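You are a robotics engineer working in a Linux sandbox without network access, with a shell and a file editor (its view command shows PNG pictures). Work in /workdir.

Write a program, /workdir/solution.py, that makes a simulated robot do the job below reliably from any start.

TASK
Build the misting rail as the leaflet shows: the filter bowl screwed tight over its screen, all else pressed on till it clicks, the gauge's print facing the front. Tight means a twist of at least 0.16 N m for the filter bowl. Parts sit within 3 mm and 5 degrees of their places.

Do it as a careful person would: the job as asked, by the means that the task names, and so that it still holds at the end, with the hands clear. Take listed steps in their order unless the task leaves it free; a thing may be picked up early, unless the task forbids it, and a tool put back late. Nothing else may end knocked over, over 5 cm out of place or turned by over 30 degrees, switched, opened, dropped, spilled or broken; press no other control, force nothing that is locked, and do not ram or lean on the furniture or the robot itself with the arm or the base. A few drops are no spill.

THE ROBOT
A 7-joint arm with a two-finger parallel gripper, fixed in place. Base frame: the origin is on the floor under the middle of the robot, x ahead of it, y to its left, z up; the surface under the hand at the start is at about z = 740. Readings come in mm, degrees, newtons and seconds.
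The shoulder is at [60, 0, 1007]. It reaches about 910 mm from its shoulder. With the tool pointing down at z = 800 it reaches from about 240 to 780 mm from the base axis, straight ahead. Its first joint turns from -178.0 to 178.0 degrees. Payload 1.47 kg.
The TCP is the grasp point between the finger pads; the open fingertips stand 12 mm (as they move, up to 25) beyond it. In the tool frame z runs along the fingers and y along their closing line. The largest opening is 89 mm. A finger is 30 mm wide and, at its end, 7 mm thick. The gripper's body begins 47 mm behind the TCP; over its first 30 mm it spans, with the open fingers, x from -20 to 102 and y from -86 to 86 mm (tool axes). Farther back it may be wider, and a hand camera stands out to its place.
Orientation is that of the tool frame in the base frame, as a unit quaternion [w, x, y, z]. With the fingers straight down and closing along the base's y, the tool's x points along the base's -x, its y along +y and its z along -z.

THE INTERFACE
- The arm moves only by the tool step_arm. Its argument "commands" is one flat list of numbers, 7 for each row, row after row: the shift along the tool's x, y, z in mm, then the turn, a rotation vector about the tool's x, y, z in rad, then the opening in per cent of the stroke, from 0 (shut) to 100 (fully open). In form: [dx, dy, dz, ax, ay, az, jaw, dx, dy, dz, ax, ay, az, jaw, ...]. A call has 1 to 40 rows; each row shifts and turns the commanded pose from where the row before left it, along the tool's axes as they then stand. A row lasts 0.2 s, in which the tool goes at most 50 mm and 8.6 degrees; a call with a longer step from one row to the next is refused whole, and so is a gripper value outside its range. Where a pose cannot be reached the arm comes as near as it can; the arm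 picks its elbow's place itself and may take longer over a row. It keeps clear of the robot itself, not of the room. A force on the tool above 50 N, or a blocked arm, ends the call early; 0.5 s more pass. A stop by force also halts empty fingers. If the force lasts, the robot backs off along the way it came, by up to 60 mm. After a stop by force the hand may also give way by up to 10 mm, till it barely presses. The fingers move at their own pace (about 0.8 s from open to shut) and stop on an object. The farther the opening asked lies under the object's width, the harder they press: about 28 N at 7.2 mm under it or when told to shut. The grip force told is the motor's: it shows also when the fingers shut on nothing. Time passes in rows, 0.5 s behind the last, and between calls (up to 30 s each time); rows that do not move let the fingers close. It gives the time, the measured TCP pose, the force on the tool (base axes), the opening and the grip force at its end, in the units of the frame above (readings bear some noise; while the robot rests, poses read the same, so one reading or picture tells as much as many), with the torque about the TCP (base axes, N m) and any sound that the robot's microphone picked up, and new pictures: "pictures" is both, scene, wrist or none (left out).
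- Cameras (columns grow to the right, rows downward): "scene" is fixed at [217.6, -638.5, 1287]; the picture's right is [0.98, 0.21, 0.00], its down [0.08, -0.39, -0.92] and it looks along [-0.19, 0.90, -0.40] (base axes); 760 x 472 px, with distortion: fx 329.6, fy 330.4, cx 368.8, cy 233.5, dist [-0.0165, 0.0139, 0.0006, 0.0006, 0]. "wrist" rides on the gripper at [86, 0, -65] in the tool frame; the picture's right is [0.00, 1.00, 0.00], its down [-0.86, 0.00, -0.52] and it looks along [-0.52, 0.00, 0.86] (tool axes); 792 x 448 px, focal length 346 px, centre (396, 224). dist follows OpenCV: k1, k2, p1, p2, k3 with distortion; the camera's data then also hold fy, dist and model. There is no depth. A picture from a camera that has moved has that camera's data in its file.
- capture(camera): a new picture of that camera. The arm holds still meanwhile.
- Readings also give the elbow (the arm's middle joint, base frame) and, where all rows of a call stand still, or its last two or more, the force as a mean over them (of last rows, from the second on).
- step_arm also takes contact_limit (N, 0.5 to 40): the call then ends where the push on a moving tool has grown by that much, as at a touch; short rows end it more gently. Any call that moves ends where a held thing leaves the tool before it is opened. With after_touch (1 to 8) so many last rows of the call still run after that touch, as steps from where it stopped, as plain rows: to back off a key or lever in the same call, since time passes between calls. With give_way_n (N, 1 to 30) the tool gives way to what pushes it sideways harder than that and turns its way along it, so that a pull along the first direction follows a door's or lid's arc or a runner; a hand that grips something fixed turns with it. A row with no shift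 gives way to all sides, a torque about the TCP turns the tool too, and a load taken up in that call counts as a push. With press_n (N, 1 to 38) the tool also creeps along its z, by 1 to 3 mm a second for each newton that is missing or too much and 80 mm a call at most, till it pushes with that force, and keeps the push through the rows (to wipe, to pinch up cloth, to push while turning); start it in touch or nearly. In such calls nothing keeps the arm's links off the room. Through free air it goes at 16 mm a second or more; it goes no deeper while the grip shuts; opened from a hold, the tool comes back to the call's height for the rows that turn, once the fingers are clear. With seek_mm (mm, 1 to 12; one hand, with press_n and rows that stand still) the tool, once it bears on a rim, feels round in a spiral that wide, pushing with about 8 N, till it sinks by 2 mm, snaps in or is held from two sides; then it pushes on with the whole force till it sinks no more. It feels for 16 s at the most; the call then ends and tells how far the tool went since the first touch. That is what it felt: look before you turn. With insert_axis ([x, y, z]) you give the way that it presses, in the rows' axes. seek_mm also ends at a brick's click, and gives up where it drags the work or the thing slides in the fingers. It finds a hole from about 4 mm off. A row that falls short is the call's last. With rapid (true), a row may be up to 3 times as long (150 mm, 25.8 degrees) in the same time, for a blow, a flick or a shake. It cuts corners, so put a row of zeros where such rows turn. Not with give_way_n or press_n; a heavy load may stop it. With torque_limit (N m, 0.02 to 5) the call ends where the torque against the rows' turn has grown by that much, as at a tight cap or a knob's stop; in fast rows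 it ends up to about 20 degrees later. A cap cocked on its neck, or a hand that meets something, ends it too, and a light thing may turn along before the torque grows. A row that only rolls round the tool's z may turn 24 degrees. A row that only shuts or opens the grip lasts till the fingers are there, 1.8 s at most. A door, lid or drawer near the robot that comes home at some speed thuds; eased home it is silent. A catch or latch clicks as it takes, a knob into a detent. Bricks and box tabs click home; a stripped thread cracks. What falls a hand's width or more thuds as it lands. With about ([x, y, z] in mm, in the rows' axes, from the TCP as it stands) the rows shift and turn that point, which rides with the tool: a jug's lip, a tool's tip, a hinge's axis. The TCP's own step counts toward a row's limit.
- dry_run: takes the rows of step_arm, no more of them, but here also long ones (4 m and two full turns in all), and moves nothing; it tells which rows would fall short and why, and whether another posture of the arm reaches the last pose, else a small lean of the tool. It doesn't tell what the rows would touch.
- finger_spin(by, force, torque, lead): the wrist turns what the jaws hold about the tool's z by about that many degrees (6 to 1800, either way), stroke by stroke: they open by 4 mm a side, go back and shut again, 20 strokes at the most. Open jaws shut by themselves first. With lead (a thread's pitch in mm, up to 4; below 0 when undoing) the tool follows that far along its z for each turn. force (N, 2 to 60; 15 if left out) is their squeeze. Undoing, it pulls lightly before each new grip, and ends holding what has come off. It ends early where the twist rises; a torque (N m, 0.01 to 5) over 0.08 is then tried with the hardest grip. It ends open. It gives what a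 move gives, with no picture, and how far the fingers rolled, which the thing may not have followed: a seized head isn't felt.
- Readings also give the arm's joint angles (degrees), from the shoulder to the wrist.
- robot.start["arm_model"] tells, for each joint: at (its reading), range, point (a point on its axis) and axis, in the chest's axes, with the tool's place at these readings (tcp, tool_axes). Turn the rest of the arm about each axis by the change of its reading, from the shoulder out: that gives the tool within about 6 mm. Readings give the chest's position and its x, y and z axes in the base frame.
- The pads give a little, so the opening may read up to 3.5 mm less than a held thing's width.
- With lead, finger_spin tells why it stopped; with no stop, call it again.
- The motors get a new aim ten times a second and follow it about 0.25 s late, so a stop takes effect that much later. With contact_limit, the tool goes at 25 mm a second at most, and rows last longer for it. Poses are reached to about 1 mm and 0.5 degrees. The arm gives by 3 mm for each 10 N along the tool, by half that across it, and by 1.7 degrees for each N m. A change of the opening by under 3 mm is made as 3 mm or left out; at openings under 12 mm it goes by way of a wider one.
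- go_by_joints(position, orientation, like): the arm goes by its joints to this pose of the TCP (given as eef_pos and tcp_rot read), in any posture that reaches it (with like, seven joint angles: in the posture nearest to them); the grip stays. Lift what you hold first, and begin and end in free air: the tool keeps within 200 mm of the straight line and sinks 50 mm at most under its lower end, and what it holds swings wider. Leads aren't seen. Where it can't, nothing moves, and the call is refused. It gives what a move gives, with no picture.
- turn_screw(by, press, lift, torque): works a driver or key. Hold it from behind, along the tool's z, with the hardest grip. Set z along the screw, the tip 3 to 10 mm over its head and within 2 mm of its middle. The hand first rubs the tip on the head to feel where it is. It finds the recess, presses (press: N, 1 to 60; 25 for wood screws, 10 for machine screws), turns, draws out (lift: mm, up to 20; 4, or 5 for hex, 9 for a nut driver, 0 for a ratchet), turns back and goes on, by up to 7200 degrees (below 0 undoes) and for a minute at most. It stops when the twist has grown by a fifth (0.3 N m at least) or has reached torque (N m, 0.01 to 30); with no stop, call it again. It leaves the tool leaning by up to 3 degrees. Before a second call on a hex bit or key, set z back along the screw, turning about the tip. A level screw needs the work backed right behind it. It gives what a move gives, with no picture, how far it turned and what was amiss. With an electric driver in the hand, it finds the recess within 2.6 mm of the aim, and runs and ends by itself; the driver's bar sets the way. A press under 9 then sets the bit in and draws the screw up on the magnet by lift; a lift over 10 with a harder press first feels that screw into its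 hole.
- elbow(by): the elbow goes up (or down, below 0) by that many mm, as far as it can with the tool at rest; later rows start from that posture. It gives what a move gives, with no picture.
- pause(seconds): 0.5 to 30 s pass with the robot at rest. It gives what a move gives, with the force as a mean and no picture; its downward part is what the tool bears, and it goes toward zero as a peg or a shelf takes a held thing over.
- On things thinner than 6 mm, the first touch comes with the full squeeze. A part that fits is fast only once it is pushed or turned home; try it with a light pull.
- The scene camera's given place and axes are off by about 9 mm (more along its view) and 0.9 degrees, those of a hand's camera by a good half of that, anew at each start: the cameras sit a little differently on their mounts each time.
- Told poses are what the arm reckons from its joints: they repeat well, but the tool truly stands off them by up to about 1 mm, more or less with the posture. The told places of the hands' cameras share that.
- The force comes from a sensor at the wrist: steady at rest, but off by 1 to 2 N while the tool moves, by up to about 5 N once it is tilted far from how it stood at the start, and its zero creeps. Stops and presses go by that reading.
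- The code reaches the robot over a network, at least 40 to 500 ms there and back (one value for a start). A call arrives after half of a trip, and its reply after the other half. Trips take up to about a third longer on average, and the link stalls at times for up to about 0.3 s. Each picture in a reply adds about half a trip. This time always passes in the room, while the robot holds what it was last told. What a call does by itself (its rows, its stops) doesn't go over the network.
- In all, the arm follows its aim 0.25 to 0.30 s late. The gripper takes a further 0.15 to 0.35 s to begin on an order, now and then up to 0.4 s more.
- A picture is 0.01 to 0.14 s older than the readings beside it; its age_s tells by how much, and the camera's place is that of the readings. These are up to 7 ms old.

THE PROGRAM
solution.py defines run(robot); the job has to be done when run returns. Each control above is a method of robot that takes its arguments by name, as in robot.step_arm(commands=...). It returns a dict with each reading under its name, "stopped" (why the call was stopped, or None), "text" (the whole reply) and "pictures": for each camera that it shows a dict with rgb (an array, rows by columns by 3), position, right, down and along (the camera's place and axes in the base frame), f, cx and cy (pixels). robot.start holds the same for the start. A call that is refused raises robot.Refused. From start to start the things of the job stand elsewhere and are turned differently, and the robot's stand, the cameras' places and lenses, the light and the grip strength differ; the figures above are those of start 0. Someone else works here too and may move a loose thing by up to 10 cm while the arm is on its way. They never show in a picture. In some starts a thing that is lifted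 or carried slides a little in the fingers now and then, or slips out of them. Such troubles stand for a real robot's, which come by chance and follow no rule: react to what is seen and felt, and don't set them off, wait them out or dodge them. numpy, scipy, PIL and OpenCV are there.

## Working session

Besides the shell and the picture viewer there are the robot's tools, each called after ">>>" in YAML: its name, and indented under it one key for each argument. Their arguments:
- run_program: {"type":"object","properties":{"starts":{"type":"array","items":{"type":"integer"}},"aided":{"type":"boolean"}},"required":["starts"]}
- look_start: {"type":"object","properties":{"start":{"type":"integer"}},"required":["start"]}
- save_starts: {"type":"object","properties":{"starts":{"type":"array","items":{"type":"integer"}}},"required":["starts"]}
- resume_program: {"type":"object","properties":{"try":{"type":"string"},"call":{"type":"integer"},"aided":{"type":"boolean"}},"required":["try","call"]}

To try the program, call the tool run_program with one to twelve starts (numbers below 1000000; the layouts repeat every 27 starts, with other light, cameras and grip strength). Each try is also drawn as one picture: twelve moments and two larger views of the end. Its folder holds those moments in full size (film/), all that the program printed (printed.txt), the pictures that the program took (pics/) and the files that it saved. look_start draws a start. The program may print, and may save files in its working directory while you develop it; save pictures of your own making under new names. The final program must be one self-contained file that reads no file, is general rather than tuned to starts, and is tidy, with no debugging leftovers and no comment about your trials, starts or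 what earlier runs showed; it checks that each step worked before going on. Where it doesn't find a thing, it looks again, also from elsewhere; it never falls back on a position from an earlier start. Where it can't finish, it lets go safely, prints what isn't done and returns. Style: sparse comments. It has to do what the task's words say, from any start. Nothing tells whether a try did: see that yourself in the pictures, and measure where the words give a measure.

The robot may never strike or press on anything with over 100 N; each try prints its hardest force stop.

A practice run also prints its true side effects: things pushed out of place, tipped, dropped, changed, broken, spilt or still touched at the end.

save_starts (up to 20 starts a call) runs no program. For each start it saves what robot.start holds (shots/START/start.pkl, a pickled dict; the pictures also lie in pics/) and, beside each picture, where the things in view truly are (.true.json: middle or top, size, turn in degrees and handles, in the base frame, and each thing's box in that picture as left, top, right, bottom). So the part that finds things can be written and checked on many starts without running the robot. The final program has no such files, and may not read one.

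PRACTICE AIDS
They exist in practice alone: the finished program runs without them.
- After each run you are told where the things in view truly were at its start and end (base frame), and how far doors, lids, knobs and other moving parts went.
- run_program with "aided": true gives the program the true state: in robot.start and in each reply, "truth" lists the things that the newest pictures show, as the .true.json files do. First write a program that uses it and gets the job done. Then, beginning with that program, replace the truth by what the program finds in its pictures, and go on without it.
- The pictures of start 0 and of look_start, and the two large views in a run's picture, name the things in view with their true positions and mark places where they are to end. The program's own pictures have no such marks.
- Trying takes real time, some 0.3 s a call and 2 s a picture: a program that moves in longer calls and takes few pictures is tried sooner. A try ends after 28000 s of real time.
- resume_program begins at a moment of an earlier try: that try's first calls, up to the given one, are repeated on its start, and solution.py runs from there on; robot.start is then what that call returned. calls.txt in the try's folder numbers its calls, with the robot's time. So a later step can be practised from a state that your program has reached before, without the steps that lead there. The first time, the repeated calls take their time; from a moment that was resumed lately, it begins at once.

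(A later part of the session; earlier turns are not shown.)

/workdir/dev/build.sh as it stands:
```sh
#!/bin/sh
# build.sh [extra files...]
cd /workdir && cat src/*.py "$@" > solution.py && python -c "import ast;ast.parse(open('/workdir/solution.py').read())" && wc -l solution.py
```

```bash
cd /workdir && dev/build.sh dev/debug.py; grep -e 'cannot be brought' -B5 runs/036_start4/log.txt | cut -c1-170; tac runs/036_start4/log.txt | sed '/TEST dropped/q' | tac | cut -c1-185 | head -32; echo; tac runs/036_start18/log.txt | sed '/TEST dropped/q' | tac | cut -c1-185 | head -8; for s in 0 8 4; do grep -e examine -e plan_drag runs/036_start$s/log.txt | cut -c1-200 | head -12; done
```

```text
2193 solution.py
[397]   bear 0.5: moved [0. 0. 0.] F [0.4 0.5 1.3] 0s
[402] plan (short riser@[477.3 132.8 755. ] short riser@[356.8 159.3 763.4]/[0.87, -0.49, 0.0]) -> (hold(75,w16,c2.5) . . None)  
[402] plan (short riser@[477.3 132.8 755. ] short riser@[356.8 159.3 763.4]/[0.87, -0.49, 0.0] ()) -> (hold(75,w16,c2.5) . . None)  
[417] sight  -> (0.64 short riser@[476.  132.5 755. ]) #31 
[425]   shut 15.6
>>> Setback: the short riser cannot be brought to its place.
>>> Setback: TEST dropped the long riser.
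[941] examine (long riser@[306.5 191.5 748.4]/[0.87, -0.5, 0.0] 0.63) -> (0.62 long riser@[306.7 191.8 748.4]/[0.87, -0.5, 0.0]) #59 3s
[941] adopt  -> None [] 
[941] plan (long riser@[306.7 191.8 748.4]/[0.87, -0.5, 0.0] long riser@[360.8 398.2 776. ] ()) -> None  3s
[941] plan_drag (long riser@[306.7 191.8 748.4]/[0.87, -0.5, 0.0]) -> (. ([353.1 165.  781.7] .) [ -0. -45.   0.])  
[954] sight  -> (0.41 long riser@[393.3 140.5 748.4]/[-0.86, 0.52, 0.0]) #60 
>>> Setback: the long riser has moved.
[960] plan (long riser@[393.3 140.5 748.4]/[-0.86, 0.52, 0.0] long riser@[360.8 398.2 776. ] ()) -> (hold(-30,w16,c3.3) . . None)  
[973] sight  -> (0.72 long riser@[306.2 192.6 748.4]/[0.87, -0.5, 0.0]) #61 
[973] plan (long riser@[306.2 192.6 748.4]/[0.87, -0.5, 0.0] long riser@[360.8 398.2 776. ] ()) -> None  3s
[973] plan_drag (long riser@[306.2 192.6 748.4]/[0.87, -0.5, 0.0]) -> (. ([352.5 165.7 781.7] .) [ -0. -45.   0.])  
[989] sight  -> (0.33 long riser@[387.3 132.  748.4]/[-0.77, 0.64, 0.0]) #62 
>>> Setback: the long riser has moved.
[995] plan (long riser@[387.3 132.  748.4]/[-0.77, 0.64, 0.0] long riser@[360.8 398.2 776. ] ()) -> (hold(-30,w16,c3.3) . . None)  
[1007] sight  -> (0.58 long riser@[304.3 188.8 748.4]/[0.89, -0.46, 0.0]) #63 
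[1007] plan (long riser@[304.3 188.8 748.4]/[0.89, -0.46, 0.0] long riser@[360.8 398.2 776. ] ()) -> None  2s
[1007] plan_drag (long riser@[304.3 188.8 748.4]/[0.89, -0.46, 0.0]) -> (. ([351.8 164.  781.7] .) [ 11.6 -43.5   0. ])  
[1023] sight  -> (0.49 long riser@[393.9 141.5 748.4]/[-0.87, 0.5, 0.0]) #64 
>>> Setback: the long riser has moved.
[1029] plan (long riser@[393.9 141.5 748.4]/[-0.87, 0.5, 0.0] long riser@[360.8 398.2 776. ] ()) -> (hold(-30,w16,c3.3) . . None)  
[1042] sight  -> (0.68 long riser@[306.6 192.8 748.4]/[0.87, -0.5, 0.0]) #65 
[1042] plan (long riser@[306.6 192.8 748.4]/[0.87, -0.5, 0.0] long riser@[360.8 398.2 776. ] ()) -> None  2s
[1042] plan_drag (long riser@[306.6 192.8 748.4]/[0.87, -0.5, 0.0]) -> (. ([352.9 165.9 781.7] .) [ -0. -45.   0.])  
[1058] sight  -> (0.42 long riser@[393.5 140.3 748.4]/[-0.86, 0.52, 0.0]) #66 
>>> Setback: the long riser has moved.
[1063] plan (long riser@[393.5 140.3 748.4]/[-0.86, 0.52, 0.0] long riser@[360.8 398.2 776. ] ()) -> (hold(-30,w16,c3.3) . . None)  
[1076] sight  -> (0.72 long riser@[306.4 192.8 748.4]/[0.87, -0.5, 0.0]) #67 
[1076] plan (long riser@[306.4 192.8 748.4]/[0.87, -0.5, 0.0] long riser@[360.8 398.2 776. ] ()) -> None  3s
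[1076] plan_drag (long riser@[306.4 192.8 748.4]/[0.87, -0.5, 0.0]) -> (. ([352.7 166.  781.7] .) [ -0. -45.   0.])  
[1092] sight  -> (0.39 long riser@[393.5 140.2 748.4]/[-0.86, 0.52, 0.0]) #68 
>>> Setback: the long riser has moved.
[1098] plan (long riser@[393.5 140.2 748.4]/[-0.86, 0.52, 0.0] long riser@[360.8 398.2 776. ] ()) -> (hold(-30,w16,c3.3) . . None)  

>>> Setback: TEST dropped the short riser.
[629] examine (short riser@[459.3 218.2 748.4]/[-0.12, 0.99, 0.0] 0.47) -> (0.46 short riser@[456.2 218.3 748.4]/[-0.07, 1.0, 0.0]) #41 3s
[629] adopt  -> None [] 
[629] plan (short riser@[423.5 166.1 755. ] short riser@[628.1 179.4 776. ] ()) -> (hold(-15,w16,c1.9) . . None)  
[643] sight  -> (0.67 short riser@[423.8 166.3 755. ]) #42 
[656]   shut 16.0
[662]   TRUTH #43 short riser d(tool) [-1.   0.4 -0.6] dz 0.8 tilt 1 (thought 0) lean -15
[662]   held #43 m0.57 dmid(tool) [-0.4 -0.1 -0.4] tip -0.0
[650] examine (short riser@[547.3 161.  748.4]/[0.23, -0.97, 0.0] 0.46) -> (0.53 short riser@[547.3 161.1 748.4]/[0.23, -0.97, 0.0]) #55 3s
[708] plan_drag (short riser@[547.3 161.1 748.4]/[0.23, -0.97, 0.0]) -> (. ([551.1 126.3 781.3] .) [39.  22.5  0. ])  
[789] examine (short riser@[340.5 141.  748.4]/[-0.66, 0.75, 0.0] 0.46) -> (0.22 short riser@[299.3 123.4 748.4]/[0.68, 0.73, 0.0]) #64 
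[804] examine (short riser@[568.8 171.4 748.4]/[0.21, -0.98, 0.0] 0.40) -> (0.46 short riser@[568.7 171.6 748.4]/[0.22, -0.98, 0.0]) #67 4s
[1020] examine (long riser@[488.6 235.2 755. ] 0.76) -> (0.75 long riser@[488.7 235.2 755. ]) #76 3s
[1171] examine (long riser@[485.6  84.4 748.4]/[-0.23, 0.97, 0.0] 0.67) -> (0.70 long riser@[485.8  84.4 748.4]/[-0.23, 0.97, 0.0]) #85 3s
[1171] plan_drag (long riser@[485.8  84.4 748.4]/[-0.23, 0.97, 0.0]) -> (. ([473.2 136.4 781.7] .) [-43.5 -11.6   0. ])  
[1275] examine (long riser@[460.5  78.5 748.4]/[-0.22, 0.98, 0.0] 0.68) -> (0.71 long riser@[460.4  78.4 748.4]/[-0.22, 0.98, 0.0]) #92 3s
[1408] examine (orange nozzle@[469.6 164.2 750. ]/[0.24, -0.97, 0.0] 0.61) -> (0.66 orange nozzle@[469.3 163.9 750. ]/[0.26, -0.97, 0.0]) #101 3s
[1597] examine (orange nozzle@[454.  163.8 750. ]/[0.25, -0.97, 0.0] 0.64) -> (0.66 orange nozzle@[454.  163.9 750. ]/[0.25, -0.97, 0.0]) #112 3s
[566] examine (short riser@[338.8 585.  748.4]/[-1.0, 0.02, 0.0] 0.42) -> (0.52 short riser@[338.5 581.4 748.4]/[-1.0, 0.07, 0.0]) #40 3s
[619] plan_drag (short riser@[338.5 581.4 748.4]/[-1.0, 0.07, 0.0]) -> (. ([307.3 579.9 781.3] .) [-22.5  39.    0. ])  
[694] examine (short riser@[332.8 601.6 748.4]/[-1.0, 0.01, 0.0] 0.36) -> (0.52 short riser@[332.8 599.  748.4]/[-1.0, 0.05, 0.0]) #49 3s
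[694] plan_drag (short riser@[332.8 599.  748.4]/[-1.0, 0.05, 0.0]) -> (. ([302.5 597.6 781.3] .) [-31.8  31.8   0. ])  
[770] examine (short riser@[323.9 611.  748.4]/[-1.0, -0.0, 0.0] 0.38) -> (0.50 short riser@[323.8 611.3 748.4]/[-1.0, -0.01, 0.0]) #56 4s
[770] plan_drag (short riser@[323.8 611.3 748.4]/[-1.0, -0.01, 0.0]) -> (. ([290.2 611.  781.7] .) [-39.   22.5   0. ])  
[851] examine (short riser@[314.9 642.5 748.4]/[-0.92, -0.39, 0.0] 0.34) -> (0.53 short riser@[313.  646.5 748.4]/[-0.89, -0.46, 0.0]) #63 4s
[1012] examine (long riser@[179.6 369.8 755. ] 0.76) -> (0.76 long riser@[179.6 369.8 755. ]) #73 3s
[1155] examine (long riser@[226.7 332.2 748.4]/[-0.99, 0.11, 0.0] 0.61) -> (0.67 long riser@[226.4 332.3 748.4]/[-0.99, 0.11, 0.0]) #82 3s
[1294] examine (orange nozzle@[179.6 407.2 760.7]/[-0.71, 0.08, -0.69] 0.77) -> (0.76 orange nozzle@[179.2 407.1 760.7]/[-0.71, 0.08, -0.69]) #91 3s
[1500] examine (orange nozzle@[202.9 444.5 760.7]/[-0.66, -0.29, -0.69] 0.73) -> (0.74 orange nozzle@[202.7 444.3 760.7]/[-0.66, -0.3, -0.69]) #104 3s
[666] examine (short riser@[438.1 153.8 755. ] 0.59) -> (0.60 short riser@[437.9 153.9 755. ]) #41 3s
[806] examine (long riser@[362.4 197.4 755. ] 0.72) -> (0.73 long riser@[362.3 197.6 755. ]) #50 3s
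[941] examine (long riser@[306.5 191.5 748.4]/[0.87, -0.5, 0.0] 0.63) -> (0.62 long riser@[306.7 191.8 748.4]/[0.87, -0.5, 0.0]) #59 3s
[941] plan_drag (long riser@[306.7 191.8 748.4]/[0.87, -0.5, 0.0]) -> (. ([353.1 165.  781.7] .) [ -0. -45.   0.])  
[973] plan_drag (long riser@[306.2 192.6 748.4]/[0.87, -0.5, 0.0]) -> (. ([352.5 165.7 781.7] .) [ -0. -45.   0.])  
[1007] plan_drag (long riser@[304.3 188.8 748.4]/[0.89, -0.46, 0.0]) -> (. ([351.8 164.  781.7] .) [ 11.6 -43.5   0. ])  
[1042] plan_drag (long riser@[306.6 192.8 748.4]/[0.87, -0.5, 0.0]) -> (. ([352.9 165.9 781.7] .) [ -0. -45.   0.])  
[1076] plan_drag (long riser@[306.4 192.8 748.4]/[0.87, -0.5, 0.0]) -> (. ([352.7 166.  781.7] .) [ -0. -45.   0.])  
[1111] plan_drag (long riser@[306.4 192.6 748.4]/[0.87, -0.5, 0.0]) -> (. ([352.7 165.7 781.7] .) [ -0. -45.   0.])  
[1145] plan_drag (long riser@[306.2 192.7 748.4]/[0.87, -0.5, 0.0]) -> (. ([352.6 165.9 781.7] .) [ -0. -45.   0.])  
[1180] plan_drag (long riser@[306.3 192.6 748.4]/[0.87, -0.5, 0.0]) -> (. ([352.6 165.8 781.7] .) [ -0. -45.   0.])  
[1242] examine (long riser@[306.6 191.9 748.4]/[0.87, -0.5, 0.0] 0.54) -> (0.61 long riser@[306.6 191.9 748.4]/[0.87, -0.5, 0.0]) #80 3s
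```

```bash
cd /workdir && wc -l src/*.py && cat src/7_job.py
```

```text
   267 src/1_shapes.py
   273 src/2_vision.py
   359 src/3_finding.py
   309 src/4_arm.py
   116 src/5_grasps.py
   206 src/6_bench.py
   538 src/7_job.py
  2068 total


TIGHT, PITCH = 0.22, 2.0
SECTORS = ((-10, 110), (-25, 125))
# Where to feel for a pin: across the fingers' closing line, and along it.
PROBES = np.array([(0, 0), (2.5, 0), (-2.5, 0), (0, 2.2), (0, -2.2), (5, 0), (-5, 0),
                   (2.5, 2.2), (-2.5, -2.2), (2.5, -2.2), (-2.5, 2.2), (7.5, 0), (-7.5, 0)])


class Job:
    def __init__(self, robot):
        self.arm = Arm(robot)
        self.kin = self.arm.kin
        self.bench = Bench(self.kin)
        self.last_seen, self.rail_in_doubt, self.setbacks = None, False, 0

    # Looking

    def sweep(self, first, last):
        """Pictures of a sector of the bench, from above and then looking outwards."""
        stops = [(yaw, 490, 1190, 31) for yaw in np.arange(first, last + 1, 30.0)]
        stops += [(yaw, 560, 1250, 56) for yaw in np.arange(last - 8, first - 1, -16.0)]
        views = []
        for yaw, radius, height, lean in stops:
            rot = tool_frame(yaw, lean)
            pos = [*self.kin.shoulder[:2], height] + radius * heading(yaw) - rot @ CAMERA_AT
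            with contextlib.suppress(Trouble):
                self.arm.travel(self.kin.solve(pos[None], rot[None])[0][0], self.bench.solids())
                views.append(self.arm.look())
        return views

    def look_at(self, targets, distance, solids):
        """A picture of each target, steeply from above and each from another side."""
        views = []
        for target in targets:
            joints, cost, rots, sights = self.arm.viewpoints(target, distance, solids)
            cost = cost + 20 * np.maximum(sights[:, 2] + 0.85, 0) + norm(joints - self.arm.joints) / 300
            cost += sum(2 * np.maximum(rots[:, :, 1] @ view.tool_rot[:, 1] + 0.3, 0) for view in views)
            for goal in joints[cost.argsort()[:4]]:
                with contextlib.suppress(Trouble):
                    self.arm.travel(goal, solids)
                    views.append(self.arm.look())
                    break
        return views

    def survey(self):
        arm, bench, views = self.arm, self.bench, []
        low_things = column(BENCH * UP, 2000, 125)
        arm.open(STROKE)
        for sector in SECTORS:
            views += self.sweep(*sector)
            arm.camera.balance(views)
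            bench.leaflets = find_leaflets(views)
            rough = find_rail(views, bench.leaflets)
            if rough:
                close = self.look_at([rough.stations[i].foot for i in (1, 4, 2)], 260, bench.leaflets + [low_things])
                bench.rail = align_rail(close, rough, rough.stations, 14, calibrate=True) if close else None
            if bench.rail:
                break
        else:
            raise Trouble('the manifold was not found')
        bench.leaflets = find_leaflets(views) or bench.leaflets
        bench.adopt(bench.candidates(views + close, bench.rail.origin, 750))
        bench.chart(views + close)
        close += self.look_at([bench.rail.stations[i].foot for i in (5, 0, 3)], 165, bench.solids())
        bench.rail = align_rail(close, bench.rail, bench.rail.stations, 5, calibrate=True) or bench.rail
        if bench.missing():
            views += close + self.sweep(*SECTORS[1])
            bench.adopt(bench.candidates(views, bench.rail.origin, 750))
            bench.chart(views)

    def locate_rail(self):
        bench = self.bench
        marks = [bench.mark(station) for station in range(len(STATIONS))]
        for distance, reach in ((200, 10), (300, 20)):
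            views = self.look_at([marks[1].middle, marks[4].middle], distance, bench.solids())
            rail = align_rail(views, bench.rail, marks, reach) if views else None
            if rail:
                bench.rail, self.rail_in_doubt = rail, False
                return
        raise Trouble('the manifold is not where it was')

    def examine(self, part, merit):
        """A closer look at what may be a lost part; gives its merit and its pose."""
        bench, height = self.bench, max(SHAPES[kind].length for kind in self.bench.missing()) + PEG_FOOT - BENCH
        spot = np.array([*part.middle[:2], BENCH])
        views = self.look_at([part.middle] * 3, 140 + height, bench.solids() + [column(spot, 100, height)])
        if len(views) < 2:
            return merit, part
        poses = [part, *rests(part.kind, spot, unusual=True)]
        merit, seen = best_rest(views, poses, 20, bench.fixed() + bench.loose, anyhow=True)
        return merit - bench.doubt(part) / 2, seen

    def search(self, kind):
        """Looks for a part that is lost, first near where it was last and then everywhere."""
        bench = self.bench
        for sector in (None, *SECTORS):
            if kind not in bench.missing() or (sector is None and self.last_seen is None):
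                continue
            self.make_room(STROKE)
            if sector:
                views, centre, radius = self.sweep(*sector), bench.rail.origin, 900
            else:
                centre, radius = np.array([*self.last_seen[:2], BENCH]), 260
                views = self.look_at([centre] * 3, 330, bench.solids() + [column(centre, 160, 125)])
            for merit, part in bench.candidates(views, centre, radius, unusual=True)[:4]:
                if merit > 0.3 and bench.wants(part):
                    bench.adopt([self.examine(part, merit)])
                    if bench.wants(part):
                        bench.doubted.append(part)

    def find(self, kind):
        """The loose part of this kind that is easiest to take."""
        bench = self.bench
        self.search(kind)
        parts = [part for part in bench.loose if part.kind == kind]
        if not parts:
            raise Trouble(f'the {kind} was not found')
        ways = holds(kind)
        return min(parts, key=lambda part: grasp_costs(self.kin, part, ways, bench.obstacles(part))[0].min())

    def replace(self, part, seen):
        self.bench.loose[self.bench.loose.index(part)] = seen
        return seen

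    def lose(self, part):
        self.bench.loose.remove(part)
        self.bench.doubted.append(part)
        raise Trouble(f'the {part.kind} is not where it was seen', part.middle)

    def confirm(self, part):
        """The part as seen from just above it, and whether that is much as expected."""
        merit, seen = sight(self.arm.look(), part, 14, self.bench.fixed())
        if merit < 0.28:
            self.lose(part)
        near = norm(seen.middle - part.middle) < 5 and norm(turn_between(seen.rot, part.rot)) < 10
        return self.replace(part, seen), near

    def inspect_gauge(self, gauge):
        views = self.look_at([gauge.middle] * 2, 170, self.bench.solids())
        merit, seen = best_rest(views, [gauge], 12, self.bench.fixed())
        if merit < 0.28:
            self.lose(gauge)
        return self.replace(gauge, read_dial(views, seen))

    # Handling

    def make_room(self, opening):
        """Sets the fingers' opening where they touch nothing in doing so."""
        arm = self.arm
        swept = np.vstack([hand_spheres(width) for width in np.linspace(arm.opening, opening, 4)])
        if abs(opening - arm.opening) > 1.5 and self.kin.gaps(arm.joints[None], swept, self.bench.solids())[0] < 4:
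            self.rise()
        arm.open(opening)

    def approach(self, above, opening):
        self.make_room(opening)
        self.arm.travel(above, self.bench.solids())

    def lower(self, pos, rot, slack):
        """Goes down onto a grasp; tells whether it got there."""
        arm = self.arm
        arm.home_in(pos + 0.7 * LIFT * way_out(rot), rot)
        if arm.feel(pos):
            arm.glide(arm.pos + way_out(rot))
        return norm(arm.pos - pos) < slack

    def rise(self):
        self.arm.glide(self.arm.pos + LIFT * (UP if self.arm.held else way_out(self.arm.rot)), stride=8)

    def take(self, part, seat=None, keep_off=()):
        """Picks a part up; gives its hold, and where to set it down if it cannot go to its seat yet."""
        arm, bench = self.arm, self.bench
        if seat and part.kind == 'pressure gauge' and part.axis[2] > 0.9:
            part = self.inspect_gauge(part)
        for _ in range(5):
            plan = bench.plan(part, seat, keep_off)
            if not plan or len(keep_off) > 3:
                self.dislodge(part)
            hold, roll, above, stop = plan
            blockers = [other for other in bench.loose if other is not part
                        and np.isinf(grasp_costs(self.kin, part, [hold], [(other, np.inf)], roll[None])[0].min())]
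            if blockers:
                self.move_aside(blockers[0], [self.corridor(part, above), *keep_off])
                continue
            self.approach(above, hold.width + SPARE)
            part, as_planned = self.confirm(part)
            if as_planned:
                break
        else:
            raise Trouble(f'no grasp of the {part.kind} was found')
        if not self.lower(*hold.tool_pose(part, roll), slack=3):
            self.lose(part)
        arm.shut()
        narrowest = min(hold.width, part.shape.grip[0], part.shape.length) if hold.skew else hold.width
        if not narrowest - 4 < arm.opening < hold.width + 3:
            arm.open(hold.width + SPARE)
            self.lose(part)
        bench.loose.remove(part)
        held = part.within(arm.pos, arm.rot)
        if not hold.skew:
            held = held.nudged([0, -held.middle[1], 0], np.degrees(np.cross(held.axis, held.axis * [1, 0, 1])))
        arm.held, arm.held_width = held, narrowest
        self.rise()
        return Hold(Part(part.kind, hold.part.foot, hold.part.rot @ roll.T), hold.width), stop

    def touch(self, pos, rot):
        """Sets the fingertips on something that is expected at this pose; gives the force at rest, or None."""
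        self.arm.home_in(pos + 12 * UP, rot)
        zero = self.arm.force
        return zero if self.arm.feel(pos - 7 * UP, limit=3) else None

    def dislodge(self, part):
        """Drags a part that the fingers cannot get round, which then has to be found anew."""
        arm = self.arm
        above, pose, shift = self.bench.plan_drag(part)
        self.approach(above, 0.0)
        part, as_planned = self.confirm(part)
        if not as_planned:
            raise Trouble(f'the {part.kind} has moved')
        zero = self.touch(*pose)
        if zero is not None:
            arm.bear(4, zero)
            arm.send(arm.rows_to(arm.pos + shift, arm.rot, 1.3), press_n=5, give_way_n=10)
            arm.rest()
        self.rise()
        self.bench.loose.remove(part)
        raise Trouble(f'the {part.kind} had to be dragged clear', part.middle)

    def corridor(self, part, joints):
        """The space between a part and the wrist that reaches for it."""
        wrist = self.kin.forward(joints[None])[2][0, 5] - part.middle
        return Block(part.middle, turn(bearing(wrist) * UP), (-50, -90, -100), (norm(wrist[:2]) + 80, 90, 200))

    def move_aside(self, part, keep_off):
        self.set_down(*self.take(part, None, keep_off))

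    def carry(self, hold, goal, rolls=ROLLS):
        """Brings the held part above a goal; gives the goal as rolled to suit the hand."""
        cost, above = grasp_costs(self.kin, goal, [hold], self.bench.obstacles(), rolls)
        cost = cost[0] + norm(above[0] - self.arm.joints) / 300
        if not np.isfinite(cost.min()):
            raise Trouble(f'the {goal.kind} cannot be brought to its place')
        self.arm.travel(above[0, cost.argmin()], self.bench.solids())
        return Part(goal.kind, goal.foot, goal.rot @ rolls[cost.argmin()])

    def check_held(self):
        view = self.arm.look()
        self.arm.held = sight_held(view, self.arm.held)
        return view

    def aim(self, goal, height):
        """Puts the held part right over the goal."""
        rot = goal.rot @ self.arm.held.rot.T
        self.arm.home_in(goal.foot + height * UP - rot @ self.arm.held.foot, rot)

    def let_go(self, zero):
        self.arm.bear(0.5, zero)
        self.arm.open(self.arm.opening + SPARE)
        self.rise()

    def set_down(self, hold, stop):
        arm = self.arm
        stop = self.carry(hold, stop)
        if not hold.skew:
            self.check_held()
        self.aim(stop, 15)
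        zero = arm.force
        arm.feel(arm.pos - 24 * UP, limit=3)
        self.bench.loose.append(resting(stop.kind, arm.held.carried(arm.pos, arm.rot).middle, stop.axis))
        self.let_go(zero)

    def put_back(self):
        """Sets down a part that is still held after a setback, from a little above if the fingers are in the way."""
        arm, bench = self.arm, self.bench
        hold, part = Hold(arm.held, arm.held_width), arm.held.carried(arm.pos, arm.rot)
        axes = (UP, *heading(np.arange(0.0, 360.0, 45.0)))
        for drop in (0, 4, 10, 20):
            stops = [resting(part.kind, spot, axis, BENCH + drop) for spot in bench.free_spots(part) for axis in axes]
            costs = [grasp_costs(self.kin, stop, [hold], bench.obstacles())[0].min() + 4 * (stop.axis[2] < 0.5)
                     for stop in stops]
            if np.isfinite(min(costs, default=np.inf)):
                return self.set_down(hold, stops[np.argmin(costs)])
        raise Trouble(f'there is nowhere to set the {part.kind} down')

    # Fitting

    def side_views(self, view, thing):
        """Places near the tool's own from which the held part hides least of a thing, the best first."""
        arm = self.arm
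        shifts = np.arange(-40.0, 41.0, 10.0)[:, None] * np.cross(arm.rot[:, 1], UP)
        joints, cost = self.kin.solve(arm.pos + shifts, np.tile(arm.rot, (len(shifts), 1, 1)), arm.joints)
        free = np.isfinite(cost) & (self.kin.gaps(joints, arm.spheres(), self.bench.solids()) > 4)
        held = [arm.held.carried(arm.pos, arm.rot)]
        return [arm.pos + shift for shift in sorted(
            shifts[free | (norm(shifts) == 0)],
            key=lambda shift: norm(shift) / 200 - outline(view, thing.nudged(-shift), held)[2])]

    def sight_support(self, station):
        """Where the thing that takes the held part stands, against where it was expected."""
        arm, support, offsets = self.arm, self.bench.mark(station), []
        view = self.check_held()
        for pos in self.side_views(view, support)[:3]:
            if norm(pos - arm.pos) > 3:
                arm.glide(pos)
                view = self.check_held()
            screens = [arm.held.carried(view.tool_pos, view.tool_rot)]
            merit, shift = match(view, support, 6, screens)
            if merit and merit > 0.3:
                offset = settle([view], slid(view, support, shift), screens, (3, 2, 1.5)).foot - support.foot
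                # A large offset counts only once a second view bears it out.
                if any(norm(offset - other) < 1.5 for other in [0.0, *offsets]):
                    return offset, view
                offsets.append(offset)
        if not offsets and self.setbacks < 2:
            raise Trouble('the place on the manifold cannot be seen')
        return np.zeros(3), view

    def height_over(self, seat):
        return self.arm.held.carried(self.arm.pos, self.arm.rot).foot[2] - seat.foot[2]

    def caught(self, zero):
        """Whether the held part is on a pin, which keeps it from going to either side."""
        self.arm.bear(0, zero)
        return all(self.arm.hemmed_in(side * self.arm.rot[:, 1], zero) for side in (1, -1))

    def probe(self, seat, clear, place):
        """Lowers the held part a little beside its seat; gives the force at rest and the height where it stops."""
        arm, closing = self.arm, self.arm.rot[:, 1]
        self.aim(seat.nudged(place @ np.array([np.cross(closing, UP), closing])), clear)
        zero = arm.force
        arm.feel(arm.pos - (clear + 6) * UP, limit=3)
        arm.bear(5, zero, lambda: self.height_over(seat) < -7)
        return zero, self.height_over(seat)

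    def seat_held(self, seat, clear):
        """Lowers the held part onto its pin, feeling round for it if need be; gives the force at rest."""
        arm, heights = self.arm, []
        sitting, plainly = (7.3, 1.5) if 'bowl' in seat.kind else (4.5, 2.5)
        for place in PROBES:
            zero, height = self.probe(seat, clear, place)
            if height < -7:
                break
            heights.append(height)
            if -3 < height < max(sitting, max(heights) - plainly) or self.caught(zero):
                return zero
            if arm.feel(arm.pos + (clear - height) * UP, limit=6):
                # It does not lift off, so it has taken hold.
                arm.bear(5, zero)
                return zero
            # Where the part went plainly deeper than here, it was on the pin.
            if min(heights) < height - plainly:
                return self.probe(seat, clear, PROBES[np.argmin(heights)])[0]
        raise Trouble(f'the {seat.kind} does not go onto its place')

    def press_home(self, zero, force, depth):
        """Presses till a click, by that depth at most; tells whether there was one."""
        arm = self.arm
        clicks, lowest = arm.clicks, arm.pos[2] - depth
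        arm.bear(force, zero, lambda: arm.clicks > clicks or arm.pos[2] < lowest)
        return arm.clicks > clicks

    def press_on_top(self, part):
        """Presses a part home with the shut fingers."""
        arm, clicks = self.arm, self.arm.clicks
        ways = [touch_hold(part.kind, lean, -7.5 * np.sign(lean), abs(lean) / 5) for lean in (0, 15, -15, 30, -30)]
        cost, above, pose = self.bench.plan_touch(part, ways, [part.foot + part.shape.length * UP])
        if np.isinf(cost):
            return False
        self.approach(above, 0.0)
        zero = self.touch(*pose)
        if zero is not None:
            self.press_home(zero, 36, 10)
            arm.nudge(15 * UP)
        self.rise()
        return arm.clicks > clicks

    def spin(self, **how):
        """Turns what the fingers hold; tells whether that ended at the torque asked for."""
        reply = self.arm.call('finger_spin', force=15, **how)
        self.arm.jaw = 100 * self.arm.opening / STROKE
        return 'torque asked' in str(reply['stopped'])

    def screw_tight(self, seat, zero):
        """Screws the bowl down from where it rests on its thread; tells whether it is tight and home."""
        arm = self.arm
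        off_centre, arm.held = norm((arm.pos - seat.foot)[:2]), None
        if off_centre > 2.5 or norm(arm.rot[:2, 2]) > 0.04:
            arm.bear(0.5, zero)
            arm.open(arm.opening + 2 * SPARE)
            arm.home_in(seat.foot + 46 * UP, tool_frame(bearing(arm.rot[:, 0])))
        # A thread that binds at once is crossed.
        crossed = self.spin(by=400, torque=TIGHT, lead=PITCH)
        if crossed:
            self.spin(by=-580, lead=-PITCH)
        tight = not crossed and any(self.spin(by=700, torque=TIGHT, lead=PITCH) for _ in range(4))
        arm.open(seat.shape.grip[0] + SPARE)
        self.rise()
        return tight

    def fit(self, hold):
        arm, bench = self.arm, self.bench
        kind, station, _ = STEPS[bench.done]
        seat, support = bench.seat(bench.done), bench.top(station)
        clear = support.foot[2] + support.shape.length - seat.foot[2] + 5
        raised = max(clear + 12 - LIFT, 0) * UP
        keyed = kind == 'pressure gauge'
        seat = self.carry(hold, seat.nudged(raised), ROLLS[:1] if keyed else ROLLS).nudged(-raised)
        self.rail_in_doubt = True
        offset, view = self.sight_support(station)
        if keyed:
            # Where glare hides the print, the reading from the bench stands.
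            with contextlib.suppress(Trouble):
                pose = view.tool_pos, view.tool_rot
                arm.held = read_dial([view], arm.held.carried(*pose)).within(*pose)
        seat, clicks = seat.nudged(offset), arm.clicks
        zero = self.seat_held(seat, clear)
        if kind == 'filter bowl':
            home = self.screw_tight(seat, zero)
        elif kind == 'filter screen':
            self.press_home(zero, 9, self.height_over(seat) + 4)
            home = self.height_over(seat) < 7
            self.let_go(zero)
        else:
            home = arm.clicks > clicks or self.press_home(zero, 30, max(self.height_over(seat), 2) + 4)
            self.let_go(zero)
        bench.loose.append(seat)
        if not home and ('filter' in kind or not self.press_on_top(seat)):
            raise Trouble(f'the {kind} did not go home')
        bench.loose.remove(seat)
        self.rail_in_doubt = False
        bench.done += 1

    def draw_rail_nearer(self):
        """Slides the manifold till the hand can stand straight over the filter head."""
        arm, bench = self.arm, self.bench
        reach = self.kin.reach_down(RAIL_TOP + 110)
        if self.kin.radius(bench.rail.stations[0].foot) < reach - 3:
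            return
        shift, blockers, area = bench.plan_slide(reach - 12)
        for part in blockers:
            self.move_aside(part, [area])
        rail, width = bench.rail, 42.0
        hand, options = hand_spheres(width + 2 * SPARE, width), []
        others = [solid for solid in bench.solids() if solid not in rail.solids]
        for along, way, lean in itertools.product(range(-100, 121, 20), (0, 180), (0, -15, 15, -30, 30)):
            rot = tool_frame(rail.pose[2] + way, lean)
            pos = rail.origin + along * rail.rot[:, 0] - (23 - 0.25 * abs(lean)) * UP - fingertip(width) * rot[:, 2]
            poses = np.array([pos + LIFT * UP, pos, pos + shift / 2, pos + shift, pos + shift + LIFT * UP])
            joints, cost = self.kin.solve(poses, np.tile(rot, (len(poses), 1, 1)))
            gap = clearance(*self.kin.spheres(joints, hand), others).min()
            options.append((cost.max() + abs(along) / 10 + abs(lean) / 15 + crowding(gap - 4, np.inf), joints[0], pos, rot))
        cost, above, pos, rot = min(options, key=lambda option: option[0])
        if np.isinf(cost):
            raise Trouble('the manifold cannot be gripped')
        self.approach(above, width + 2 * SPARE)
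        zero = arm.force
        if not self.lower(pos, rot, slack=4):
            raise Trouble('the fingers did not get round the manifold')
        arm.shut()
        start = arm.pos
        if abs(arm.opening - width) < 6:
            for _ in range(3):
                if norm((start + shift - arm.pos)[:2]) > 3:
                    arm.glide(arm.pos + (start + shift - arm.pos) * [1, 1, 0], stride=4)
                    arm.bear(0, zero)
            bench.rail = Rail(*(rail.pose + (arm.pos - start) * [1, 1, 0]))
        arm.open(width + 2 * SPARE)
        self.rise()
        self.locate_rail()
        if self.kin.radius(bench.rail.stations[0].foot) > reach - 3:
            raise Trouble('the filter head is still too far')

    def next_step(self):
        bench = self.bench
        if self.arm.held:
            self.put_back()
        if self.rail_in_doubt:
            self.locate_rail()
        if bench.done == 0:
            self.draw_rail_nearer()
        for _ in range(6):
            hold, stop = self.take(self.find(STEPS[bench.done][0]), bench.seat(bench.done))
            if stop is None:
                return self.fit(hold)
            self.set_down(hold, stop)
        raise Trouble('no grip was found in which to fit the part')

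    @contextlib.contextmanager
    def attempt(self):
        """Lets a step fail, noting why, and where a part went missing."""
        try:
            yield
        except Trouble as trouble:
            print(f'Setback: {trouble}.')
            self.last_seen = self.last_seen if trouble.place is None else trouble.place

    def back_off(self):
        arm = self.arm
        arm.rest()
        if arm.pos[2] < RAIL_TOP + 180:
            arm.feel(arm.pos + LIFT * (UP if arm.held else way_out(arm.rot)), limit=12)

    def withdraw(self):
        """Lets go of what may still be held, and takes the hand clear."""
        arm = self.arm
        with self.attempt():
            if arm.held:
                self.put_back()
        with self.attempt():
            if arm.held:
                zero = arm.force
                arm.feel(np.array([*arm.pos[:2], BENCH]), limit=3, stride=12)
                self.let_go(zero)
        for goal in arm.raised(arm.joints)[::-1]:
            with contextlib.suppress(Trouble):
                return arm.travel(goal, self.bench.solids())

    def build(self):
        bench = self.bench
        with self.attempt():
            self.survey()
        while bench.clutter and bench.done < len(STEPS) and self.setbacks < 10:
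            done = bench.done
            with self.attempt():
                self.next_step()
            self.setbacks = 0 if bench.done > done else self.setbacks + 1
            if self.setbacks:
                with self.attempt():
                    self.back_off()


def run(robot):
    job = Job(robot)
    job.build()
    job.withdraw()
    left = [kind for kind, _, _ in STEPS[job.bench.done:]]
    print('Not fitted: ' + ', '.join(left) if left else 'The misting rail is built.')
```

```bash
cd /workdir && cat src/6_bench.py
```

```text
# The leaflet's steps: the part, its station, and its height over the manifold.
STEPS = (('filter screen', 0, 8), ('filter bowl', 0, 1), ('valve wheel', 1, 0), ('pressure gauge', 2, 0),
         ('short riser', 4, 0), ('short riser', 5, 0), ('long riser', 3, 0), ('long riser', 6, 0),
         ('orange nozzle', 4, 55), ('orange nozzle', 5, 55), ('blue nozzle', 3, 95), ('blue nozzle', 6, 95))

# What it costs a plan to move another part out of the way, and to set a part down for a new grip.
MOVABLE, REGRIP = 25.0, 3.0
DRAG = 45.0


def alike(part, other):
    return part.kind == other.kind and norm(part.middle - other.middle) < 15


class Bench:
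    """What is known of the things on the bench, and the plans that follow from it."""

    def __init__(self, kin):
        self.kin = kin
        self.leaflets, self.rail, self.strip, self.clutter = [], None, None, None
        self.loose, self.doubted, self.done = [], [], 0
        self.spots, self.border = np.zeros((0, 3)), None

    def seat(self, step):
        kind, station, height = STEPS[step]
        return Part(kind, self.rail.stations[station].foot + height * UP, self.rail.rot)

    def fitted(self):
        return [self.seat(step) for step in range(self.done)]

    def top(self, station):
        """The uppermost thing at a station."""
        return [self.rail.stations[station],
                *(self.seat(step) for step in range(self.done) if STEPS[step][1] == station)][-1]

    def mark(self, station):
        """What to look for at a station."""
        top = self.top(station)
        if 'riser' not in top.kind:
            return top
        tip = f'{top.kind} tip'
        return Part(tip, top.foot + (top.shape.length - SHAPES[tip].length) * UP, top.rot)

    def fixed(self):
        rail = self.rail.solids + self.fitted() if self.rail else []
        return self.leaflets + rail + (self.strip.solids if self.strip else [])

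    def solids(self, but=None):
        return self.fixed() + [p for p in self.loose if p is not but] + ([self.clutter] if self.clutter else [])

    def obstacles(self, but=None, loose=np.inf):
        return ([(solid, np.inf) for solid in self.fixed()] + [(self.clutter, 12.0)]
                + [(part, loose) for part in self.loose if part is not but])

    def missing(self):
        kinds = [kind for kind, _, _ in STEPS[self.done:]]
        return [kind for kind in dict.fromkeys(kinds) if kinds.count(kind) > sum(p.kind == kind for p in self.loose)]

    def doubt(self, part):
        """What speaks against a find: it was in vain before, was there all along, or lies far from the kit."""
        doubt = 0.06 * sum(alike(part, other) for other in self.doubted)
        if self.clutter:
            doubt += 0.08 * (self.clutter.distance(part.middle) < 2) + max(-self.inland(part.middle) - 120, 0) / 1000
        return doubt

    def candidates(self, views, centre, radius, unusual=False):
        """Pairs of a merit and a missing part that the views may show, the best first."""
        blocks = self.leaflets + [self.rail.plate, self.rail.body, self.rail.inlet]
        strip = find_strip(views, blocks) if any('riser' in kind for kind in self.missing()) else None
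        if strip and (not self.strip or max(self.strip.board.distance(np.array(strip.pegs))) > 0):
            self.strip = strip
        pegs, board = (self.strip.pegs, [self.strip.board]) if self.strip else ([], [])
        known = self.loose + self.fitted() + board
        found = find_parts(views, self.missing(), centre, radius, blocks, known, pegs, unusual)
        found = sorted(((merit - self.doubt(part), part) for merit, part in found), key=lambda f: -f[0])
        return [(merit, part) for i, (merit, part) in enumerate(found) if self.wants(part)
                and not any(alike(part, better) for _, better in found[:i])]

    def wants(self, part):
        spheres = part_spheres(part)
        return part.kind in self.missing() and clearance(spheres[None, :, :3], spheres[:, 3], self.loose)[0] > -5

    def adopt(self, candidates):
        for merit, part in candidates:
            if merit > 0.41 and self.wants(part):
                self.loose.append(part)

    def chart(self, views):
        """Notes the clutter, and the bare spots among the kit's things where a part may be set down."""
        self.clutter = Clutter(views, self.fixed() + self.loose)
        corners = [self.rail.plate.corners()] + [p.middle + 25 * heading(np.arange(0.0, 360, 45)) for p in self.loose]
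        corners += [self.strip.board.corners()] if self.strip else []
        self.border = ConvexHull(np.vstack(corners)[:, :2]).equations
        ground = Ground(views, BENCH, self.leaflets)
        bare = (ground.merged('plain') > 0.45) & (ground.count > 0)
        for thing in self.loose + [self.rail.plate]:
            bare |= thing.distance(ground.points) < 25
        points = ground.points[::4, ::4][ndimage.distance_transform_edt(bare)[::4, ::4] * ground.CELL > 30]
        self.spots = points[self.inland(points) > 12]

    def inland(self, points):
        """How far the points lie inside the area that the kit covers."""
        return -(points[..., :2] @ self.border[:, :2].T + self.border[:, 2]).max(-1)

    def free_spots(self, part, keep_off=()):
        """A few roomy spots in easy reach, the best first."""
        spots, radius = self.spots, self.kin.radius(self.spots)
        room = np.min([solid.distance(spots + height * UP) for solid in [*self.solids(part), *keep_off]
                       for height in (5, 60)], 0)
        merit = (np.minimum(room, 75) + np.minimum(self.inland(spots), 40) / 2 - norm(spots - part.foot) / 40
                 - np.maximum(np.abs(radius - 500) - 90, 0) / 3)
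        chosen = []
        for i in np.argsort(-merit):
            if room[i] > 32 and len(chosen) < 6 and all(norm(spots[i] - spot) > 50 for spot in chosen):
                chosen.append(spots[i])
        return chosen

    def plan(self, part, seat=None, keep_off=()):
        """How to take a part to its seat, or without one just out of the way.

        Gives the hold, its roll and posture at the part, and where to set the part down for another grip;
        or None if there is no way.
        """
        ways = holds(part.kind)
        firmness = np.array([hold.cost for hold in ways])

        def costs(pose):
            return grasp_costs(self.kin, pose, ways, self.obstacles(part))[0]

        source, above = grasp_costs(self.kin, part, ways, self.obstacles(part, MOVABLE))
        source += firmness[:, None]
        ending = np.where([hold.skew for hold in ways], np.inf, 0.0)[:, None]
        best, stops, there = (np.full_like(source, np.inf), None), [], np.zeros((0, len(ways)))
        if seat:
            ending = costs(seat) + np.array([fitting_cost(hold) for hold in ways])[:, None]
            best = source + (ending if 'gauge' in part.kind else ending.min(1, keepdims=True)), None
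        axes = [UP] + ([] if part.axis[2] > 0.9 else list(heading(np.arange(0.0, 360.0, 45.0))))
        for spot in self.free_spots(part, keep_off):
            if best[0].min() < source.min() + (10 if best[1] else 7):
                break
            stops += [resting(part.kind, spot, axis) for axis in axes]
            there = np.vstack([there] + [costs(stop).min(1) for stop in stops[len(there):]])
            again = REGRIP + there + firmness
            onward = (again + ending.min(1)).min(1)
            for _ in range(2):
                onward = np.minimum(onward, (again[:, None] + there + onward[:, None]).min((1, 2)))
            best = min([best] + [(source + (cost + rest)[:, None], stop) for stop, cost, rest in zip(stops, there, onward)],
                       key=lambda plan: plan[0].min())
        total, stop = best
        if np.isinf(total.min()):
            return None
        way, roll = np.unravel_index(total.argmin(), total.shape)
        return ways[way], ROLLS[roll], above[way, roll], stop

    def plan_touch(self, part, ways, points, rolls=ROLLS):
        """How the shut fingertips get onto a point of the part and on to the others: cost, posture above, pose."""
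        points = [Part(part.kind, point, np.eye(3)) for point in points]
        costs, postures = zip(*(grasp_costs(self.kin, point, ways, self.obstacles(part), rolls) for point in points))
        cost = np.max(costs, 0) + [[hold.cost] for hold in ways]
        way, roll = np.unravel_index(cost.argmin(), cost.shape)
        return cost.min(), postures[0][way, roll], ways[way].tool_pose(points[0], rolls[roll])

    def plan_drag(self, part):
        """How to roll a part into the open under the fingertips: posture above, pose and shift.

        Their leading edge is best the lowest, so that the rest stays clear of what the part lies against.
        """
        ways = [touch_hold(part.kind, -side * dip, side * 11, abs(dip - 20) / 5, 90 + side * 90)
                for dip in (-15, 0, 15, 25) for side in (1, -1)]
        line = part.middle + np.arange(80.0)[:, None] * UP
        top, spheres, options = line[part.distance(line) <= 0][-1], part_spheres(part), []
        for yaw in np.arange(0.0, 360.0, 15.0):
            shift = DRAG * heading(yaw)
            cost, *plan = self.plan_touch(part, ways, [top - UP, top + shift - 3 * UP], turn(yaw * UP)[None])
            path = spheres[:, :3] + np.array([0.2, 0.4, 0.8])[:, None, None] * shift
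            room = clearance(path, spheres[:, 3], self.solids(part), 25).mean()
            options.append((cost + abs(self.kin.radius(top + shift) - 500) / 30 - room, *plan, shift))
        cost, *plan = min(options, key=lambda option: option[0])
        if np.isinf(cost) or (part.axis[2] > 0.9 and part.lowest > BENCH + 10):
            raise Trouble(f'there is no way to take the {part.kind}')
        return plan

    def plan_slide(self, reach):
        """The shift that brings the filter head within reach, and the space that the manifold sweeps."""
        rail, line = self.rail, np.arange(-160.0, 161.0, 5.0)
        shifts = np.stack([*np.meshgrid(line, line), np.zeros((len(line),) * 2)], -1).reshape(-1, 3)
        shifts = shifts[self.kin.radius(rail.stations[0].foot + shifts) < reach]
        edge = [(x, y, -30) for x in np.linspace(-167, 177, 24) for y in (-40, 40)]
        edge += [(x, y, -30) for x in (-167, 177) for y in (-20, 0, 20)] + [(-183, 0, -18)]
        edge = rail.origin + np.array(edge) @ rail.rot.T
        swept = (edge + shifts[:, None, None] * np.linspace(0.2, 1, 7)[:, None, None]).reshape(len(shifts), -1, 3)
        cost = norm(shifts) / 15 + np.maximum(self.kin.radius(rail.stations[-1].foot + shifts) - reach, 0) / 15
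        cost += np.maximum(-self.inland(edge + shifts[:, None]).min(1) - 10, 0) / 3
        for solid in self.leaflets + [self.clutter] + ([self.strip.board] if self.strip else []):
            gap = solid.distance(swept).min(1)
            cost += np.where(gap > min(8, solid.distance(edge).min()), np.maximum(20 - gap, 0) / 5, 60)
        gaps = [part.distance(swept).min(1) for part in self.loose]
        cost += sum(6.0 * (gap < 22) for gap in gaps)
        if cost.min() >= 60:
            raise Trouble('the manifold cannot be drawn nearer')
        best = cost.argmin()
        shift = shifts[best] @ rail.rot
        area = Block(rail.origin, rail.rot, rail.plate.low + np.minimum(shift, 0), rail.plate.high + np.maximum(shift, 0))
        return shifts[best], [part for part, gap in zip(self.loose, gaps) if gap[best] < 22], area
```

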